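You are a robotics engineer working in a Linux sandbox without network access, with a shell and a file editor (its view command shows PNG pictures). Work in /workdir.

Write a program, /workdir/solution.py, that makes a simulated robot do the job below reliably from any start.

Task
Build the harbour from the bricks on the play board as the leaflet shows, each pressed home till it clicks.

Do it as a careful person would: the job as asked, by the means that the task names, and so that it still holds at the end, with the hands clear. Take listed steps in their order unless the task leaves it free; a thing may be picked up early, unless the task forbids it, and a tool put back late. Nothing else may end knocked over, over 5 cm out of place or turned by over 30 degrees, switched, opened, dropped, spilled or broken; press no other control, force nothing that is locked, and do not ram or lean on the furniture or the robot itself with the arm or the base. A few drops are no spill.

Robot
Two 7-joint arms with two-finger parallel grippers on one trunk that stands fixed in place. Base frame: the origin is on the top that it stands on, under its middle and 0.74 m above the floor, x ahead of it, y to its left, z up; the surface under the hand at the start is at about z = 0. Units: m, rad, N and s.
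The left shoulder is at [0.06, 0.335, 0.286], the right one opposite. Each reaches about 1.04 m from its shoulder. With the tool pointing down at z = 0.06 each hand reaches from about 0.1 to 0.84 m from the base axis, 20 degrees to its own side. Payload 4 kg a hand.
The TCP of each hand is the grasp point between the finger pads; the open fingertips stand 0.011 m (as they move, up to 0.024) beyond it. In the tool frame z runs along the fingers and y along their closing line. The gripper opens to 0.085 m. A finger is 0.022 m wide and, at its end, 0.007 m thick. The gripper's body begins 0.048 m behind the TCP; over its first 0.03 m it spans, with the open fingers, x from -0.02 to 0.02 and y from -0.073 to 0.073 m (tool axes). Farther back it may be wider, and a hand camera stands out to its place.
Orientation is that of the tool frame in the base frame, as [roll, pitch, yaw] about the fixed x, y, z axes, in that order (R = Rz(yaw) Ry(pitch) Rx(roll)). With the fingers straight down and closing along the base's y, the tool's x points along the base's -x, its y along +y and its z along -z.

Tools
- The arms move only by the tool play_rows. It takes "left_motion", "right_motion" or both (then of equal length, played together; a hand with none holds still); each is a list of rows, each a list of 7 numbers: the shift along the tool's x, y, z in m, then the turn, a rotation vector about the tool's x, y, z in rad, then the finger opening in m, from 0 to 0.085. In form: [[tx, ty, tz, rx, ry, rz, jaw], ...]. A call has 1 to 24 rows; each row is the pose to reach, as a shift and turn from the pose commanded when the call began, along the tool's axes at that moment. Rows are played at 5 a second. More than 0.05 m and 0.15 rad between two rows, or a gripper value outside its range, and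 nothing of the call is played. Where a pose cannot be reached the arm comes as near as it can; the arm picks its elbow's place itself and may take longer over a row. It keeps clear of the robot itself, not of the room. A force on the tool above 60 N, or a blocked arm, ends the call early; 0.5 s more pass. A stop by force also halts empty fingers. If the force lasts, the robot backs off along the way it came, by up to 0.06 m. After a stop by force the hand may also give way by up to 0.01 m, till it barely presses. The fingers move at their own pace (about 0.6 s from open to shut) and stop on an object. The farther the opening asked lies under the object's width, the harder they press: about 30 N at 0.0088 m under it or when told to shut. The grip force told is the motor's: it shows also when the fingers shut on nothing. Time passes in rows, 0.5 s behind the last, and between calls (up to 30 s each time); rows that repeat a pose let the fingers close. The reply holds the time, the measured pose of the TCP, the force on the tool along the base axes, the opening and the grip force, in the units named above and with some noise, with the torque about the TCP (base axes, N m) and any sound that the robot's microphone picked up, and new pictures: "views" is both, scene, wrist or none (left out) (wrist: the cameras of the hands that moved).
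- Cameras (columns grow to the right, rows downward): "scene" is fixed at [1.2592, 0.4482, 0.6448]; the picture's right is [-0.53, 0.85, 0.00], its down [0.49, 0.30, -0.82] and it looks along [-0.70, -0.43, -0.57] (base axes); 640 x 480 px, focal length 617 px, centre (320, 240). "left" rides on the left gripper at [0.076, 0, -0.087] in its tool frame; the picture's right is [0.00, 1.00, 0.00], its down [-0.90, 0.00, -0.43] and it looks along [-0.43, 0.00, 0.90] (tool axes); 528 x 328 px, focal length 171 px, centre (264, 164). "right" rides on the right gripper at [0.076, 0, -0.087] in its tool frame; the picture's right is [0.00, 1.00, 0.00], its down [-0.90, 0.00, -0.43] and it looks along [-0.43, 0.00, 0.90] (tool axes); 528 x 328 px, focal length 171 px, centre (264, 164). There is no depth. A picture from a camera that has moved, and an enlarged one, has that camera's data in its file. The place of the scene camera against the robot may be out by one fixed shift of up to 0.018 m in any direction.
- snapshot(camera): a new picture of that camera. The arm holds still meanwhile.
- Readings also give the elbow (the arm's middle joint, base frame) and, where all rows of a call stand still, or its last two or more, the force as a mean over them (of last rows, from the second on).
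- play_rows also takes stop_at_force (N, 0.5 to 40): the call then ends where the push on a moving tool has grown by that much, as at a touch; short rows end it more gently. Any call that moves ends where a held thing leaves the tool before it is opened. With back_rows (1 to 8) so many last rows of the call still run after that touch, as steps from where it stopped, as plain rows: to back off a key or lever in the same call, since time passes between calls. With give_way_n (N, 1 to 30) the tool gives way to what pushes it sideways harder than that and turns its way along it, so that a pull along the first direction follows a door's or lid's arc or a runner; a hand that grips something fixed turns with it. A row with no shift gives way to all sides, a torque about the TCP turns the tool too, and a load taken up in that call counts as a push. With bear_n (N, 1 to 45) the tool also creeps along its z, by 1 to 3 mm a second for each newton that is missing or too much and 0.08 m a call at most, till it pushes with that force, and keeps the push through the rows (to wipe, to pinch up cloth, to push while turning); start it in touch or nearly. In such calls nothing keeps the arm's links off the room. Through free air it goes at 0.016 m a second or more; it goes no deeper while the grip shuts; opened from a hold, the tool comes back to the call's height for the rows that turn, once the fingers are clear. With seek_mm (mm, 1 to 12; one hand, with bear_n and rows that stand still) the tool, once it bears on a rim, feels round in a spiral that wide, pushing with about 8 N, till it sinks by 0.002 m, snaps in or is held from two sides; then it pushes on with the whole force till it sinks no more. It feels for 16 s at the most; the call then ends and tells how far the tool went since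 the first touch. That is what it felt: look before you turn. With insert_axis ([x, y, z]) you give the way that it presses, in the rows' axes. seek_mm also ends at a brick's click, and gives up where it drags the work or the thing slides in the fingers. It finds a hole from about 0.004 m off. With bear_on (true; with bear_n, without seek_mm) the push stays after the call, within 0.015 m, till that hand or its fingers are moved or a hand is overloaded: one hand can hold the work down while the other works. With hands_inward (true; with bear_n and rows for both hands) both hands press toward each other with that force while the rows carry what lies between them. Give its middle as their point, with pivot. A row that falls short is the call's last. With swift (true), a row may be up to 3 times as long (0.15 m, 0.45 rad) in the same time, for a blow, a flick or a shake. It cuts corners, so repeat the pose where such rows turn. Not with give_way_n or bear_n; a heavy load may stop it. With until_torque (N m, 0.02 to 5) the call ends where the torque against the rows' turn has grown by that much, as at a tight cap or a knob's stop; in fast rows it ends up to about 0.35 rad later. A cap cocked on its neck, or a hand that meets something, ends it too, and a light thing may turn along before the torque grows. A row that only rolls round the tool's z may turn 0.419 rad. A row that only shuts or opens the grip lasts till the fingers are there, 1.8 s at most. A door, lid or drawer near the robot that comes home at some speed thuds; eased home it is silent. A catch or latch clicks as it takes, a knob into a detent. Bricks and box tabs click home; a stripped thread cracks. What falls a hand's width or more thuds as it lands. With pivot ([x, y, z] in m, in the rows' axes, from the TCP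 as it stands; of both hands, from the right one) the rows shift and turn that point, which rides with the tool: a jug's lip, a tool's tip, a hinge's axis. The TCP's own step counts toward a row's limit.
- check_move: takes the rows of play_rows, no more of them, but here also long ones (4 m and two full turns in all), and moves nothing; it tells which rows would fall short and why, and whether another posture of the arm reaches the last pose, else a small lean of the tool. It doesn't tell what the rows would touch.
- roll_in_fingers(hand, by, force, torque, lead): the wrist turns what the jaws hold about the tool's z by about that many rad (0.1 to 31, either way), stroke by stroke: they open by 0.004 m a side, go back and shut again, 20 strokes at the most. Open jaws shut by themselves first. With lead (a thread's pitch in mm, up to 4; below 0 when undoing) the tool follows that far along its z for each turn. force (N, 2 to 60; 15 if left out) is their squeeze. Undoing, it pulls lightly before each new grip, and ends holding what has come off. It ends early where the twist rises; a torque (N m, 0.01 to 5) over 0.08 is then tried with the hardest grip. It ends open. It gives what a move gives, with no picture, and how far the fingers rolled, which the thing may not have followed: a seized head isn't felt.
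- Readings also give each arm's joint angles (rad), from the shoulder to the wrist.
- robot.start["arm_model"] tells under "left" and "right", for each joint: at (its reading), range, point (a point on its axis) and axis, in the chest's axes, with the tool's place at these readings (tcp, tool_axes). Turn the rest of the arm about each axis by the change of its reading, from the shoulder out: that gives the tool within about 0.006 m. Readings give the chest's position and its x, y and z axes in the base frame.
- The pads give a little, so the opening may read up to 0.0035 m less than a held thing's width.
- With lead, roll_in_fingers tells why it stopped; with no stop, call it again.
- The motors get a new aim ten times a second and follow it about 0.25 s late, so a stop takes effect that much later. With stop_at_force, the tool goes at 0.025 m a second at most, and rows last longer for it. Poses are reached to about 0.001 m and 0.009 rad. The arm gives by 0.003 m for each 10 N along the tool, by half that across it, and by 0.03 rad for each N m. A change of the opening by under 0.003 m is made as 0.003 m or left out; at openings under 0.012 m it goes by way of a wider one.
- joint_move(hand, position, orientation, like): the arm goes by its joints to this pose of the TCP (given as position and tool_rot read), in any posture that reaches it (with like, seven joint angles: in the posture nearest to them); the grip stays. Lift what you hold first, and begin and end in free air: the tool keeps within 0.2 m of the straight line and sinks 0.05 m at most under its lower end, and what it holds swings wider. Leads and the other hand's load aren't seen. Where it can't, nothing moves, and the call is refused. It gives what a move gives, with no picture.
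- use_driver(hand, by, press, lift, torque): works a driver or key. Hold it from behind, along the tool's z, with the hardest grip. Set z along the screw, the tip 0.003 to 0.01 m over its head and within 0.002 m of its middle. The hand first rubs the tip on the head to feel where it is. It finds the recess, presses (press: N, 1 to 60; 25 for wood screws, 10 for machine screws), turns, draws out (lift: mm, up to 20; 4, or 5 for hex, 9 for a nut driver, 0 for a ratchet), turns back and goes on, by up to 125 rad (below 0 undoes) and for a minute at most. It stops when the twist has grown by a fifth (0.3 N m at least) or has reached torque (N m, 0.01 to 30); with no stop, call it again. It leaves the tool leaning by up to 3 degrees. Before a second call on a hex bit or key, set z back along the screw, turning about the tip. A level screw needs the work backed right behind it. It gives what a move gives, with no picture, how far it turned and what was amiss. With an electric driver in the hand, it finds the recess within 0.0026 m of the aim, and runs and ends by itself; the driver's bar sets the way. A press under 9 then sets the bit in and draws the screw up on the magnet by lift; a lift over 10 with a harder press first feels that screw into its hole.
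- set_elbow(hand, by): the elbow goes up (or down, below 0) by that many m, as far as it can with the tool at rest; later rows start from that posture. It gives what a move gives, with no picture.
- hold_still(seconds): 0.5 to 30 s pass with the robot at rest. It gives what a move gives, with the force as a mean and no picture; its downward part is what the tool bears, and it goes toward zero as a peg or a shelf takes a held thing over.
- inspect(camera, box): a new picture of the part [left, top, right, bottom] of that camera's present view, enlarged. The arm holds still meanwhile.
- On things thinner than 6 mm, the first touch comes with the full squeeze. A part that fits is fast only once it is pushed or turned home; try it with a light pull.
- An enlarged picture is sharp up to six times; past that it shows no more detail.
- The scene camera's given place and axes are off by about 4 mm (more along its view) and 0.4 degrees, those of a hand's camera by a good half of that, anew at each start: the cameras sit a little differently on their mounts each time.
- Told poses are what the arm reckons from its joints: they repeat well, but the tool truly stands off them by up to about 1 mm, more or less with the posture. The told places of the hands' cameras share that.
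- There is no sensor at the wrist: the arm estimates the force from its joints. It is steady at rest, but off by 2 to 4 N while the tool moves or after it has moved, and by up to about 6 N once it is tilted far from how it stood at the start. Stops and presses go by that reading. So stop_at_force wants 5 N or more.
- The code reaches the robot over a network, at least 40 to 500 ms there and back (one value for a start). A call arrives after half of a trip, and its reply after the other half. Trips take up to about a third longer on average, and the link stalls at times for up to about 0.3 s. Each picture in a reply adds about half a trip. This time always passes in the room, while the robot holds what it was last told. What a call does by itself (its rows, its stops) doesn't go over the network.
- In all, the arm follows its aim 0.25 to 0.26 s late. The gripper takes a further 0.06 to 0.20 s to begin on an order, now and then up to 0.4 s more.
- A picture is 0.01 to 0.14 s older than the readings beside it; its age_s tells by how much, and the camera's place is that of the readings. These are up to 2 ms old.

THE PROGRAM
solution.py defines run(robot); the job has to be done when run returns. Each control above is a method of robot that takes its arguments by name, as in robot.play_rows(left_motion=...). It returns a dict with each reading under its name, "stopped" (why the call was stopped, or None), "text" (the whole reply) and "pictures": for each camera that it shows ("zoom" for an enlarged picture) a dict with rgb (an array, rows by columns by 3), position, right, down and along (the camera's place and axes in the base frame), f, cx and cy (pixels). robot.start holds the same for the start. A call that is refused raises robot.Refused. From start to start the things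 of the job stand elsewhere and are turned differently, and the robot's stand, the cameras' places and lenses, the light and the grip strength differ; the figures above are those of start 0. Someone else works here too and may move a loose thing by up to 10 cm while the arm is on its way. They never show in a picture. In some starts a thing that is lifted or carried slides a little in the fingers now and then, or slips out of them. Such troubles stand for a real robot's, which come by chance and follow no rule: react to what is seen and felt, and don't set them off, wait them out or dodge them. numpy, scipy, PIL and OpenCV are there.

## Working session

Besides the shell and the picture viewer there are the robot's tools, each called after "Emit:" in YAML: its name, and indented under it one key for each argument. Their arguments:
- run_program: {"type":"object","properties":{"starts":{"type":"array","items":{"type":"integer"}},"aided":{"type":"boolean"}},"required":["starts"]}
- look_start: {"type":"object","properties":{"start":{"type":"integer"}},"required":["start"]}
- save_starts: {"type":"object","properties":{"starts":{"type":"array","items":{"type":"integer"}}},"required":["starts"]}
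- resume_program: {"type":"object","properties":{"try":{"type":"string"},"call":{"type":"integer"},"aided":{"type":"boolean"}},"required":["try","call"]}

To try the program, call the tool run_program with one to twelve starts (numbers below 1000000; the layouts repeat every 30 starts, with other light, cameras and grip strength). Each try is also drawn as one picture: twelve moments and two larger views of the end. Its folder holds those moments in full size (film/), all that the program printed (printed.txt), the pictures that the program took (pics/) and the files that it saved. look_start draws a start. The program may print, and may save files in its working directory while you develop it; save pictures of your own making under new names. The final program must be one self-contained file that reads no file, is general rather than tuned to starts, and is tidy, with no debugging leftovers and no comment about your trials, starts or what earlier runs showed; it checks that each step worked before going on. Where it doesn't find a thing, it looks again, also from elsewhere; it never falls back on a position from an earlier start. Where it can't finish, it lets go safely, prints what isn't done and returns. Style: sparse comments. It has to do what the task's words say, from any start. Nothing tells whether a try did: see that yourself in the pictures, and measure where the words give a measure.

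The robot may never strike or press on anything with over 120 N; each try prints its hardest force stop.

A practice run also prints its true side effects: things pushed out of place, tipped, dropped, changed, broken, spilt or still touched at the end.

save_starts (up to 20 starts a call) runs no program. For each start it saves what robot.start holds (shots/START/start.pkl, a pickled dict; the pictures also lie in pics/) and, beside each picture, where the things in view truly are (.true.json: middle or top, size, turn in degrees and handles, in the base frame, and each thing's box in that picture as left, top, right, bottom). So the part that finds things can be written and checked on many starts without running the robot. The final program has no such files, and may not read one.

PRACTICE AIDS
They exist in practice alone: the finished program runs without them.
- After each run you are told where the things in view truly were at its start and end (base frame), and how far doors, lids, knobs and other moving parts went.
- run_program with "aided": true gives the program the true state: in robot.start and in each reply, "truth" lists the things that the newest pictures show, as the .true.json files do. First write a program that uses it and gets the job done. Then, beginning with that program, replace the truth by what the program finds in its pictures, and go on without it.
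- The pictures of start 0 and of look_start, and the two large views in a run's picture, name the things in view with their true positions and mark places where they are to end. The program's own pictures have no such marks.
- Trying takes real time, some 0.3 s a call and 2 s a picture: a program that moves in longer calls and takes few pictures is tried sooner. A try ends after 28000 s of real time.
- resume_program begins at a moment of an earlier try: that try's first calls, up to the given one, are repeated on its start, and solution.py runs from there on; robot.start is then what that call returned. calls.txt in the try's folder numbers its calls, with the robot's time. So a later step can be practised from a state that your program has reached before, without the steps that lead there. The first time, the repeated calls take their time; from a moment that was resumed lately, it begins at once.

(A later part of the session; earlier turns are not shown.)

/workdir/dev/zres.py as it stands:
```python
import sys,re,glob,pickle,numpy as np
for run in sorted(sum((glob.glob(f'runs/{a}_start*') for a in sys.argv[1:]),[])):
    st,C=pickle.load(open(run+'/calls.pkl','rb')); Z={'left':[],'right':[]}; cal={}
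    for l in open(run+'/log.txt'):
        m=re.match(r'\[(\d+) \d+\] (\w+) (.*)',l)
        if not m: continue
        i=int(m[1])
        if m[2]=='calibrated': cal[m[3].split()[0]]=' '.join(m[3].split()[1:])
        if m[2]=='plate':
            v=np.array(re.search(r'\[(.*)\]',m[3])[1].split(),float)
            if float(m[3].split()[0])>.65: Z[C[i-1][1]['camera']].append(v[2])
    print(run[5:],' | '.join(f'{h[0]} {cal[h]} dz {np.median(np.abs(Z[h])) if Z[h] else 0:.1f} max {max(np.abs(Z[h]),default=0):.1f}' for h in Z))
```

Emit:
run_program:
  starts: [10,18,19,21,22,23]
  aided: true

```text
start 10: the program ran to its end; ended at 723 s after 487 calls; force stops 0; side effects: none; picture: runs/014_start10/film.png
truly, at the start (base frame, m): blue base plate middle [0.564, 0.001, 0.014], turned 91.0 degrees; grey two-by-four brick middle [0.609, 0.307, 0.021], turned -91.0 degrees; grey two-by-four brick middle [0.514, -0.249, 0.021], turned -176.0 degrees; grey two-by-four brick middle [0.673, 0.309, 0.021], turned 90.0 degrees; red two-by-four brick middle [0.528, 0.398, 0.018], turned 64.0 degrees; yellow two-by-four brick middle [0.432, -0.127, 0.021], turned 61.0 degrees; white round brick middle [0.463, 0.213, 0.021], turned 106.0 degrees; red two-by-four brick middle [0.436, -0.216, 0.021], turned 89.0 degrees; red round brick middle [0.695, -0.284, 0.021], turned -52.0 degrees; green two-by-two sloped brick middle [0.715, -0.196, 0.021], turned 179.0 degrees; green two-by-two sloped brick middle [0.547, -0.347, 0.021], turned 90.0 degrees; black two-by-two sloped brick middle [0.655, -0.149, 0.021], turned -179.0 degrees; black two-by-two sloped brick middle [0.685, 0.373, 0.021], turned -107.0 degrees; white round brick middle [0.56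, -0.192, 0.021], turned -17.0 degrees; yellow two-by-two brick middle [0.586, 0.38, 0.021], turned -180.0 degrees; red two-by-two building plate middle [0.727, -0.147, 0.012], turned 104.0 degrees
truly, at the end (base frame, m): blue base plate middle [0.634, -0.105, 0.028], turned 30.0 degrees; grey two-by-four brick middle [0.665, -0.03, 0.03], turned 30.0 degrees; grey two-by-four brick middle [0.554, -0.094, 0.03], turned -150.0 degrees; grey two-by-four brick middle [0.61, -0.064, 0.034], turned 30.0 degrees; red two-by-four brick middle [0.511, -0.044, 0.021], turned -180.0 degrees; yellow two-by-four brick middle [0.402, -0.139, 0.021], turned 64.0 degrees; white round brick middle [0.463, 0.213, 0.021], turned 106.0 degrees; red two-by-four brick middle [0.552, -0.09, 0.051], turned 29.0 degrees; red round brick middle [0.695, -0.284, 0.021], turned -52.0 degrees; green two-by-two sloped brick middle [0.715, -0.196, 0.021], turned 179.0 degrees; green two-by-two sloped brick middle [0.547, -0.36, 0.021], turned 68.0 degrees; black two-by-two sloped brick middle [0.657, -0.149, 0.021], turned -179.0 degrees; black two-by-two sloped brick middle [0.685, 0.373, 0.021], turned -107.0 degrees; white round brick middle [0.562, -0.332, 0.021], turned 83.0 degrees; yellow two-by-two brick middle [0.586, 0.38, 0.021], turned -180.0 degrees; red two-by-two building plate middle [0.727, -0.147, 0.012], turned 104.0 degrees
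[487 723] !! Not set: red 2x4, yellow 2x4, white round, red 2x4, red round, green slope, g [487 723] real 1120 cpu 136

start 18: the program ran to its end; ended at 723 s after 431 calls; force stops 0; side effects: harbour on the floor; picture: runs/014_start18/film.png
truly, at the start (base frame, m): blue base plate middle [0.605, -0.102, 0.014], turned 176.0 degrees; grey two-by-four brick middle [0.576, 0.254, 0.021], turned 24.0 degrees; grey two-by-four brick middle [0.536, -0.357, 0.021], turned 94.0 degrees; grey two-by-four brick middle [0.517, 0.35, 0.018], turned -104.0 degrees; red two-by-four brick middle [0.468, 0.261, 0.021], turned 122.0 degrees; yellow two-by-four brick middle [0.461, -0.232, 0.021], turned -75.0 degrees; white round brick middle [0.619, 0.102, 0.021], turned 76.0 degrees; red two-by-four brick middle [0.484, -0.381, 0.021], turned 92.0 degrees; red round brick middle [0.717, -0.302, 0.021], turned -67.0 degrees; green two-by-two sloped brick middle [0.606, -0.262, 0.021], turned 81.0 degrees; green two-by-two sloped brick middle [0.536, -0.449, 0.017], turned 85.0 degrees; black two-by-two sloped brick middle [0.542, -0.27, 0.021], turned -48.0 degrees; black two-by-two sloped brick middle [0.473, 0.189, 0.021], turned -166.0 degrees; white round brick middle [0.693, -0.217, 0.021], turned 6.0 degrees; yellow two-by-two brick middle [0.591, 0.187, 0.021], turned -146.0 degrees; red two-by-two building plate middle [0.612, -0.333, 0.014], turned 94.0 degrees
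truly, at the end (base frame, m): blue base plate middle [0.61, -0.382, 0.027], turned 104.0 degrees; grey two-by-four brick middle [0.641, -0.308, 0.04], turned -76.0 degrees; grey two-by-four brick middle [0.611, -0.174, 0.021], turned 120.0 degrees; grey two-by-four brick middle [0.517, 0.35, 0.018], turned -104.0 degrees; red two-by-four brick middle [0.468, 0.261, 0.021], turned 122.0 degrees; yellow two-by-four brick middle [0.461, -0.232, 0.021], turned -75.0 degrees; white round brick middle [0.619, 0.102, 0.021], turned 76.0 degrees; red two-by-four brick middle [0.484, -0.381, 0.021], turned 92.0 degrees; red round brick middle [0.717, -0.302, 0.021], turned -67.0 degrees; green two-by-two sloped brick middle [0.606, -0.262, 0.021], turned 81.0 degrees; green two-by-two sloped brick middle [0.171, -0.885, -0.734], turned -15.0 degrees; black two-by-two sloped brick middle [0.542, -0.27, 0.021], turned -48.0 degrees; black two-by-two sloped brick middle [0.473, 0.189, 0.021], turned -166.0 degrees; white round brick middle [0.693, -0.217, 0.021], turned 6.0 degrees; yellow two-by-two brick middle [0.591, 0.187, 0.021], turned -146.0 degrees; red two-by-two building plate middle [0.614, -0.331, 0.014], turned 93.0 degrees
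[431 722] !! Not set: grey 2x4, grey 2x4, grey 2x4, red 2x4, yellow 2x4, white round, red  [431 722] real 1216 cpu 133

start 19: the program ran to its end; ended at 965 s after 591 calls; force stops 0; side effects: none; picture: runs/014_start19/film.png
truly, at the start (base frame, m): blue base plate middle [0.54, -0.032, 0.014], turned 104.0 degrees; grey two-by-four brick middle [0.554, 0.126, 0.021], turned 69.0 degrees; grey two-by-four brick middle [0.577, -0.352, 0.021], turned -17.0 degrees; grey two-by-four brick middle [0.508, 0.311, 0.021], turned -89.0 degrees; red two-by-four brick middle [0.569, 0.249, 0.021], turned -54.0 degrees; yellow two-by-four brick middle [0.437, -0.297, 0.021], turned 122.0 degrees; white round brick middle [0.706, 0.184, 0.021], turned 166.0 degrees; red two-by-four brick middle [0.487, -0.419, 0.021], turned 171.0 degrees; red round brick middle [0.541, -0.286, 0.021], turned 170.0 degrees; green two-by-two sloped brick middle [0.691, -0.26, 0.021], turned 132.0 degrees; green two-by-two sloped brick middle [0.638, -0.198, 0.021], turned -85.0 degrees; black two-by-two sloped brick middle [0.535, -0.212, 0.021], turned -101.0 degrees; black two-by-two sloped brick middle [0.495, 0.158, 0.021], turned 70.0 degrees; white round brick middle [0.612, -0.273, 0.021], turned 92.0 degrees; yellow two-by-two brick middle [0.612, 0.347, 0.018], turned 24.0 degrees; red two-by-two building plate middle [0.412, -0.43, 0.014], turned -38.0 degrees
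truly, at the end (base frame, m): blue base plate middle [0.54, -0.032, 0.014], turned 103.0 degrees; grey two-by-four brick middle [0.508, -0.106, 0.027], turned 103.0 degrees; grey two-by-four brick middle [0.673, 0.019, 0.021], turned 37.0 degrees; grey two-by-four brick middle [0.493, -0.043, 0.027], turned -77.0 degrees; red two-by-four brick middle [0.569, 0.249, 0.021], turned -54.0 degrees; yellow two-by-four brick middle [0.437, -0.297, 0.021], turned 122.0 degrees; white round brick middle [0.706, 0.184, 0.021], turned 166.0 degrees; red two-by-four brick middle [0.487, -0.419, 0.021], turned 171.0 degrees; red round brick middle [0.542, -0.289, 0.021], turned 170.0 degrees; green two-by-two sloped brick middle [0.691, -0.26, 0.021], turned 132.0 degrees; green two-by-two sloped brick middle [0.638, -0.198, 0.021], turned -85.0 degrees; black two-by-two sloped brick middle [0.538, -0.194, 0.021], turned -96.0 degrees; black two-by-two sloped brick middle [0.495, 0.158, 0.021], turned 70.0 degrees; white round brick middle [0.612, -0.273, 0.021], turned 92.0 degrees; yellow two-by-two brick middle [0.612, 0.347, 0.018], turned 24.0 degrees; red two-by-two building plate middle [0.412, -0.43, 0.014], turned -38.0 degrees
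[591 965] !! Not set: grey 2x4, red 2x4, yellow 2x4, white round, red 2x4, red round, gree [591 965] real 1400 cpu 207

start 21: the program ran to its end; ended at 838 s after 548 calls; force stops 0; side effects: none; picture: runs/014_start21/film.png
truly, at the start (base frame, m): blue base plate middle [0.597, -0.029, 0.014], turned -142.0 degrees; grey two-by-four brick middle [0.706, 0.388, 0.02], turned 152.0 degrees; grey two-by-four brick middle [0.544, -0.255, 0.021], turned -177.0 degrees; grey two-by-four brick middle [0.572, 0.381, 0.021], turned -155.0 degrees; red two-by-four brick middle [0.646, 0.295, 0.021], turned 22.0 degrees; yellow two-by-four brick middle [0.504, -0.18, 0.021], turned -29.0 degrees; white round brick middle [0.609, 0.224, 0.021], turned 88.0 degrees; red two-by-four brick middle [0.434, -0.342, 0.021], turned 103.0 degrees; red round brick middle [0.7, -0.224, 0.021], turned 139.0 degrees; green two-by-two sloped brick middle [0.599, -0.402, 0.012], turned 93.0 degrees; green two-by-two sloped brick middle [0.663, -0.395, 0.017], turned 0.0 degrees; black two-by-two sloped brick middle [0.547, -0.367, 0.021], turned -138.0 degrees; black two-by-two sloped brick middle [0.548, 0.271, 0.021], turned 164.0 degrees; white round brick middle [0.596, -0.174, 0.021], turned 167.0 degrees; yellow two-by-two brick middle [0.527, 0.212, 0.021], turned -66.0 degrees; red two-by-two building plate middle [0.522, -0.311, 0.014], turned -24.0 degrees
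truly, at the end (base frame, m): blue base plate middle [0.449, 0.009, 0.014], turned 180.0 degrees; grey two-by-four brick middle [0.449, 0.057, 0.027], turned 180.0 degrees; grey two-by-four brick middle [0.385, 0.058, 0.027], turned 180.0 degrees; grey two-by-four brick middle [0.513, 0.057, 0.027], turned 0.0 degrees; red two-by-four brick middle [0.385, 0.057, 0.046], turned 0.0 degrees; yellow two-by-four brick middle [0.449, 0.057, 0.046], turned 0.0 degrees; white round brick middle [0.53, 0.057, 0.066], turned 90.0 degrees; red two-by-four brick middle [0.434, -0.342, 0.021], turned 103.0 degrees; red round brick middle [0.7, -0.224, 0.021], turned 139.0 degrees; green two-by-two sloped brick middle [0.599, -0.402, 0.012], turned 93.0 degrees; green two-by-two sloped brick middle [0.663, -0.395, 0.017], turned 0.0 degrees; black two-by-two sloped brick middle [0.547, -0.367, 0.021], turned -138.0 degrees; black two-by-two sloped brick middle [0.548, 0.271, 0.021], turned 164.0 degrees; white round brick middle [0.53, 0.057, 0.046], turned 180.0 degrees; yellow two-by-two brick middle [0.527, 0.212, 0.021], turned -66.0 degrees; red two-by-two building plate middle [0.522, -0.311, 0.014], turned -24.0 degrees
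[548 838] !! Not set: white round, red 2x4, red round, green slope, green slope, black slo [548 838] real 1902 cpu 139

start 22: the program ran to its end; ended at 1566 s after 965 calls; force stops 0; side effects: none; picture: runs/014_start22/film.png
truly, at the start (base frame, m): blue base plate middle [0.63, -0.012, 0.014], turned -4.0 degrees; grey two-by-four brick middle [0.609, 0.307, 0.021], turned -91.0 degrees; grey two-by-four brick middle [0.552, -0.282, 0.021], turned -165.0 degrees; grey two-by-four brick middle [0.482, 0.228, 0.021], turned 22.0 degrees; red two-by-four brick middle [0.497, 0.4, 0.017], turned 175.0 degrees; yellow two-by-four brick middle [0.462, -0.212, 0.021], turned 32.0 degrees; white round brick middle [0.687, 0.399, 0.016], turned -72.0 degrees; red two-by-four brick middle [0.444, -0.369, 0.021], turned -57.0 degrees; red round brick middle [0.604, -0.166, 0.021], turned 15.0 degrees; green two-by-two sloped brick middle [0.646, -0.261, 0.021], turned 109.0 degrees; green two-by-two sloped brick middle [0.715, -0.167, 0.021], turned 47.0 degrees; black two-by-two sloped brick middle [0.657, -0.152, 0.021], turned 176.0 degrees; black two-by-two sloped brick middle [0.55, 0.19, 0.021], turned 156.0 degrees; white round brick middle [0.559, -0.379, 0.021], turned 126.0 degrees; yellow two-by-two brick middle [0.581, 0.398, 0.017], turned -175.0 degrees; red two-by-two building plate middle [0.547, -0.154, 0.014], turned 107.0 degrees
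truly, at the end (base frame, m): blue base plate middle [0.625, -0.012, 0.014], turned -5.0 degrees; grey two-by-four brick middle [0.62, -0.06, 0.027], turned -5.0 degrees; grey two-by-four brick middle [0.684, -0.066, 0.027], turned 175.0 degrees; grey two-by-four brick middle [0.556, -0.054, 0.027], turned -5.0 degrees; red two-by-four brick middle [0.684, -0.065, 0.066], turned 175.0 degrees; yellow two-by-four brick middle [0.62, -0.06, 0.046], turned -5.0 degrees; white round brick middle [0.541, -0.052, 0.085], turned -95.0 degrees; red two-by-four brick middle [0.684, -0.066, 0.046], turned -5.0 degrees; red round brick middle [0.541, -0.052, 0.066], turned -5.0 degrees; green two-by-two sloped brick middle [0.604, -0.058, 0.066], turned 175.0 degrees; green two-by-two sloped brick middle [0.636, -0.061, 0.066], turned -5.0 degrees; black two-by-two sloped brick middle [0.7, -0.067, 0.085], turned -5.0 degrees; black two-by-two sloped brick middle [0.668, -0.064, 0.085], turned 175.0 degrees; white round brick middle [0.541, -0.052, 0.046], turned 175.0 degrees; yellow two-by-two brick middle [0.541, -0.052, 0.104], turned -5.0 degrees; red two-by-two building plate middle [0.541, -0.052, 0.117], turned 85.0 degrees
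[965 1566] !! Not set: white slope, black round. [965 1566] real 2317 cpu 116

start 23: the program ran to its end; ended at 1752 s after 1013 calls; force stops 1, the hardest at 63 N; side effects: none; picture: runs/014_start23/film.png
truly, at the start (base frame, m): blue base plate middle [0.639, 0.0, 0.014], turned -158.0 degrees; grey two-by-four brick middle [0.478, 0.251, 0.021], turned 151.0 degrees; grey two-by-four brick middle [0.629, -0.37, 0.021], turned -148.0 degrees; grey two-by-four brick middle [0.705, 0.399, 0.018], turned 43.0 degrees; red two-by-four brick middle [0.549, 0.308, 0.021], turned 91.0 degrees; yellow two-by-four brick middle [0.503, -0.291, 0.021], turned 12.0 degrees; white round brick middle [0.688, 0.178, 0.021], turned -115.0 degrees; red two-by-four brick middle [0.48, -0.356, 0.021], turned -17.0 degrees; red round brick middle [0.694, -0.276, 0.021], turned 164.0 degrees; green two-by-two sloped brick middle [0.703, -0.225, 0.021], turned -167.0 degrees; green two-by-two sloped brick middle [0.652, -0.161, 0.021], turned -37.0 degrees; black two-by-two sloped brick middle [0.577, -0.166, 0.021], turned -159.0 degrees; black two-by-two sloped brick middle [0.615, 0.338, 0.021], turned 119.0 degrees; white round brick middle [0.626, -0.229, 0.021], turned 176.0 degrees; yellow two-by-two brick middle [0.545, 0.228, 0.021], turned -86.0 degrees; red two-by-two building plate middle [0.612, -0.283, 0.014], turned 94.0 degrees
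truly, at the end (base frame, m): blue base plate middle [0.582, -0.002, 0.014], turned -158.0 degrees; grey two-by-four brick middle [0.541, -0.07, 0.027], turned -158.0 degrees; grey two-by-four brick middle [0.659, -0.022, 0.027], turned -158.0 degrees; grey two-by-four brick middle [0.6, -0.046, 0.027], turned 22.0 degrees; red two-by-four brick middle [0.659, -0.022, 0.066], turned 22.0 degrees; yellow two-by-four brick middle [0.6, -0.046, 0.046], turned 22.0 degrees; white round brick middle [0.526, -0.076, 0.046], turned -158.0 degrees; red two-by-four brick middle [0.659, -0.022, 0.046], turned 22.0 degrees; red round brick middle [0.526, -0.076, 0.066], turned 112.0 degrees; green two-by-two sloped brick middle [0.585, -0.052, 0.066], turned -158.0 degrees; green two-by-two sloped brick middle [0.615, -0.04, 0.066], turned 22.0 degrees; black two-by-two sloped brick middle [0.557, -0.213, 0.015], turned -34.0 degrees; black two-by-two sloped brick middle [0.674, -0.016, 0.085], turned 22.0 degrees; white round brick middle [0.511, -0.227, 0.021], turned 180.0 degrees; yellow two-by-two brick middle [0.546, 0.228, 0.021], turned -86.0 degrees; red two-by-two building plate middle [0.612, -0.282, 0.014], turned 94.0 degrees
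[1013 1752] !! Not set: black slope, white round, yellow 2x2, red plate, orange 2x6, green [1013 1752] real 2565 cpu 320
```

```bash
cd /workdir; python3 dev/zres.py 014 | cut -c1-160; for s in 10 18; do echo "== $s"; grep -v "seen\|doubt\|press \[\|held 0\|poised\|at grasp\|plate 0\." runs/014_start$s/log.txt | awk '/DROPPED/{f=1} f' | cut -c1-170 | head -42; done
```

```text
014_start10 l 0.92 [-2.1 -2.6 -1.2] [-0.7 1.2 0.6] dz 0.1 max 0.5 | r 0.88 [-5.5 -2.9 3.8] [-1.1 0.3 1.8] dz 0.3 max 0.6
014_start18 l 0.87 [2.6 0.9 2. ] [-2. -0.2 2.5] dz 0.0 max 0.0 | r 0.87 [-1.8 1.5 -1.4] [ 0.205 -0.056 0.113] dz 0.8 max 0.8
014_start19 l 0.94 [ 0.8 1.8 -2.3] [ 0.2 1.3 -0.4] dz 0.1 max 0.2 | r 0.91 [-2.5 -1.9 -2.2] [ 2.1 -0.3 -1.9] dz 0.2 max 0.4
014_start21 l 0.9 [-0.7 0.1 1.2] [-1.8 0.6 2. ] dz 0.3 max 1.1 | r 0.95 [1.9 0.2 2.2] [-2.4 -0.5 2.5] dz 0.1 max 0.8
014_start22 l 0.9 [ 1. 1. -3.6] [-1.5 0.9 1.7] dz 0.4 max 1.7 | r 0.95 [ 1.8 0.3 -0.5] [-0.9 0.5 1.1] dz 0.3 max 1.0
014_start23 l 0.88 [ 1.4 0.6 -1.3] [ 1.6 0.3 -1.6] dz 0.3 max 1.0 | r 0.88 [ 1.7 -3.5 -0.3] [ 1.2 0.5 -0.8] dz 0.4 max 1.8
== 10
[76 96] DROPPED grey 2x4 [0.552 0.118 0.104] 0.0
[76 96] !! dropped on purpose; trying again
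[79 100] plan left grey 2x4 [0.673 0.309 0.017] cost 1.4 lean 4 hold 0 [ 0.   0.  31.3]
[83 104] close grey 2x4 0.9 1.0 [0.133 0.123 0.   ] t0
[85 108] gripped 31.6 31.5 [-1.8  1.9  0.7]
[100 124] seated 0.91 [-0.012  0.018  0.104] [-0.043 -0.083 -0.03 ]
[100 124] === built 2 grey 2x4 2
[104 130] found ['grey 2x4 [0.552 0.128 0.023] t6 s0.84']
[104 130] plan left grey 2x4 [0.552 0.128 0.023] cost 1.3 lean 6 hold 0 [ 0.   0.  31.3]
[109 139] close grey 2x4 0.89 1.0 [-0.025 -0.348  0.213] t6
[111 142] gripped 31.6 31.5 [-0.6  1.6  0. ]
[116 148] DROPPED grey 2x4 [0.514 0.064 0.117] 0.0
[116 148] !! dropped on purpose; trying again
[123 157] found ['grey 2x4 [0.513 0.043 0.039] t31 s0.90']
[123 157] plan left grey 2x4 [0.513 0.043 0.039] cost 1.9 lean 31 hold 0 [ 0.   0.  31.3]
[128 165] close grey 2x4 0.53 0.8 [ 0.8 -1.   1.8] t35
[130 169] gripped 31.6 31.5 [0.  0.2 1.5]
[146 188] seated 0.9 [-0.038  0.001  0.149] [ 0.07  -0.294  0.016]
[146 188] === built 3 grey 2x4 3
[146 188] plan right red 2x4 [ 0.439 -0.214  0.019] cost 1.2 lean 0 hold 0 [ 0.   0.  29.1]
[149 196] found ['red 2x4 [ 0.436 -0.216  0.019] t0 s0.90']
[150 196] plan right red 2x4 [ 0.436 -0.216  0.019] cost 1.2 lean 0 hold 0 [ 0.   0.  29.1]
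[155 205] close red 2x4 0.92 1.0 [-0.236  0.146  0.   ] t0
[157 209] gripped 31.6 31.5 [ 2.3 -0.6  0.7]
[162 215] DROPPED red 2x4 [ 0.516 -0.063  0.136] 0.0
[162 215] !! dropped on purpose; trying again
[165 218] plan left red 2x4 [0.526 0.399 0.014] cost 13.5 lean 17 hold 26 [-9.5  0.  29.1]
[168 226] found ['red 2x4 [0.528 0.398 0.016] t170 s0.87']
[171 226] plan left red 2x4 [0.527 0.398 0.016] cost 21.1 lean 26 hold 145 [12.5  0.  -8.1]
[175 233] close red 2x4 0.89 1.0 [ 0.526  0.146 -0.076] t169
[177 236] gripped 31.6 31.5 [ 0.1 -0.4 -0.7]
[182 242] stopped left stopped in row 5 (left hand): the arm was blocked (upper arm on something outside); the commanded pose is now the measured one [-0.2  0.7  1.2]
[183 244] stopped left stopped in row 9 (left hand): the arm was blocked (upper arm on something outside); the commanded pose is now the measured one [-0.7  0.1  1.8]
[183 244] set down red 2x4 [0.55  0.156 0.041] [-0.7  0.1  1.8]
[185 247] plan left red 2x4 [0.55  0.156 0.041] cost 10.8 lean 36 hold 54 [15.7  0.  21. ]
[187 256] unwound left [-0.1 -0.2 -0.   1.9 -0.   1.5  0. ] 0.6324555320336881
[191 262] close red 2x4 0.12 0.84 [-1.8  0.5  1.2] t92
[194 267] found ['red 2x4 [0.567 0.186 0.023] t180 s0.90']
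[195 267] plan left red 2x4 [0.567 0.186 0.023] cost 20.9 lean 36 hold 144 [-11.4   0.   -6.2]
[200 279] close red 2x4 0.93 1.0 [0.069 0.089 0.341] t180
[202 284] gripped 31.6 31.5 [-0.8 -0.2 -0.2]
[206 289] found ['white round [ 0.561 -0.312  0.019] t0 s0.81']
== 18
[52 87] DROPPED grey 2x4 [ 0.545 -0.05   0.118] 0.0
[52 87] !! dropped on purpose; trying again
[55 92] plan right grey 2x4 [ 0.537 -0.357  0.019] cost 2.8 lean 0 hold 0 [ 0.   0.  25.6]
[60 100] close grey 2x4 0.85 1.0 [-0.441  0.37   0.   ] t0
[62 105] gripped 63.5 63.5 [ 0.3 -0.5  2.7]
[68 113] stopped right stopped in row 6 (right hand): the force on the tool changed by as much as was asked; the commanded pose now lies on the row's line, as far along a
[68 113] !! the grey 2x4 does not go onto its seat; trying again
[73 119] review 0.66 [-1.   2.2  0.6] [ 0.897 -0.251 -0.617]
[79 128] stopped right stopped in row 6 (right hand): the force on the tool changed by as much as was asked; the commanded pose now lies on the row's line, as far along a
[79 128] !! the grey 2x4 does not go onto its seat; trying again
[84 135] review 0.67 [-1.3  0.4  0.6] [-0.692 -0.532 -0.414]
[90 144] stopped right stopped in row 6 (right hand): the force on the tool changed by as much as was asked; the commanded pose now lies on the row's line, as far along a
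[90 144] !! the grey 2x4 does not go onto its seat; trying again
[95 150] review 0.05 [-0.7  3.9  0.4] [ -32.8 -200.    -0. ]
[98 154] review 0.11 [-9.8  1.3 -0. ] [237.   93.7   0. ]
[99 160] SOUND heard: thud, thud
[102 164] review 0.35 [-147.4   46.2    3.1] [ 3.9 -1.6 -3.1]
[106 171] review 0.23 [-0.1  1.   3.1] [ 2.5  0.5 -3.1]
[109 175] review 0.29 [-1.9  1.4  4.1] [ 0.4  1.  -4.1]
[112 182] review 0.26 [ 0.7 -1.1  3.7] [ 1.2  0.6 -3.7]
[116 187] review 0.23 [-3.9 -2.3  2.4] [ 3.4  0.5 -2.4]
[119 192] review 0.3 [-2.1  1.3  4.6] [ 0.2 -0.8 -4.6]
[122 199] review 0.26 [-0.6  0.9  1.3] [ 5.5  2.1 -1.3]
[126 204] review 0.27 [-6.1 -2.4  3.9] [ 3.6  1.1 -3.9]
[129 209] review 0.3 [-1.9 -0.9  4.4] [-0.   1.4 -4.4]
[132 216] review 0.27 [ 0.4 -1.   3.7] [ 1.5  0.6 -3.7]
[136 222] review 0.27 [-3.6 -1.9  3.9] [ 3.1  0.1 -3.9]
[139 226] review 0.28 [-2.3  1.3  4.2] [ 0.8  1.1 -4.2]
[142 233] review 0.27 [ 0.8 -0.8  3.4] [ 3.6  1.8 -3.4]
[146 238] review 0.26 [-6.  -2.6  3.3] [ 3.6  1.3 -3.3]
[149 243] review 0.28 [-3.1 -0.5  4. ] [ 1.1  1.  -4. ]
[152 250] review 0.26 [ 0.7 -0.8  3.7] [ 1.2  0.3 -3.7]
[156 256] review 0.26 [-1.6  1.2  1.2] [ 1.1 -3.2 -1.2]
[159 261] review 0.29 [-2.1  1.8  4.4] [ 0.6  0.7 -4.4]
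[162 268] review 0.26 [-0.6 -1.1  1.5] [ 5.   2.1 -1.5]
[166 273] review 0.25 [-5.5 -3.4  2.8] [ 2.6  0.1 -2.8]
[169 278] review 0.29 [-1.9  1.4  4.5] [ 0.4  1.  -4.5]
[172 285] review 0.27 [ 0.5 -0.8  3.2] [ 3.9  1.8 -3.3]
[176 290] review 0.26 [-6.2 -2.2  3.8] [ 3.8  0.8 -3.8]
[179 296] review 0.3 [-2.8 -0.3  4.6] [ 0.8  0.8 -4.6]
[182 302] review 0.27 [ 0.7 -1.   3.4] [ 3.6  2.  -3.4]
[186 308] review 0.26 [-4.1  0.4  1.2] [ 1.6 -1.8 -1.2]
```

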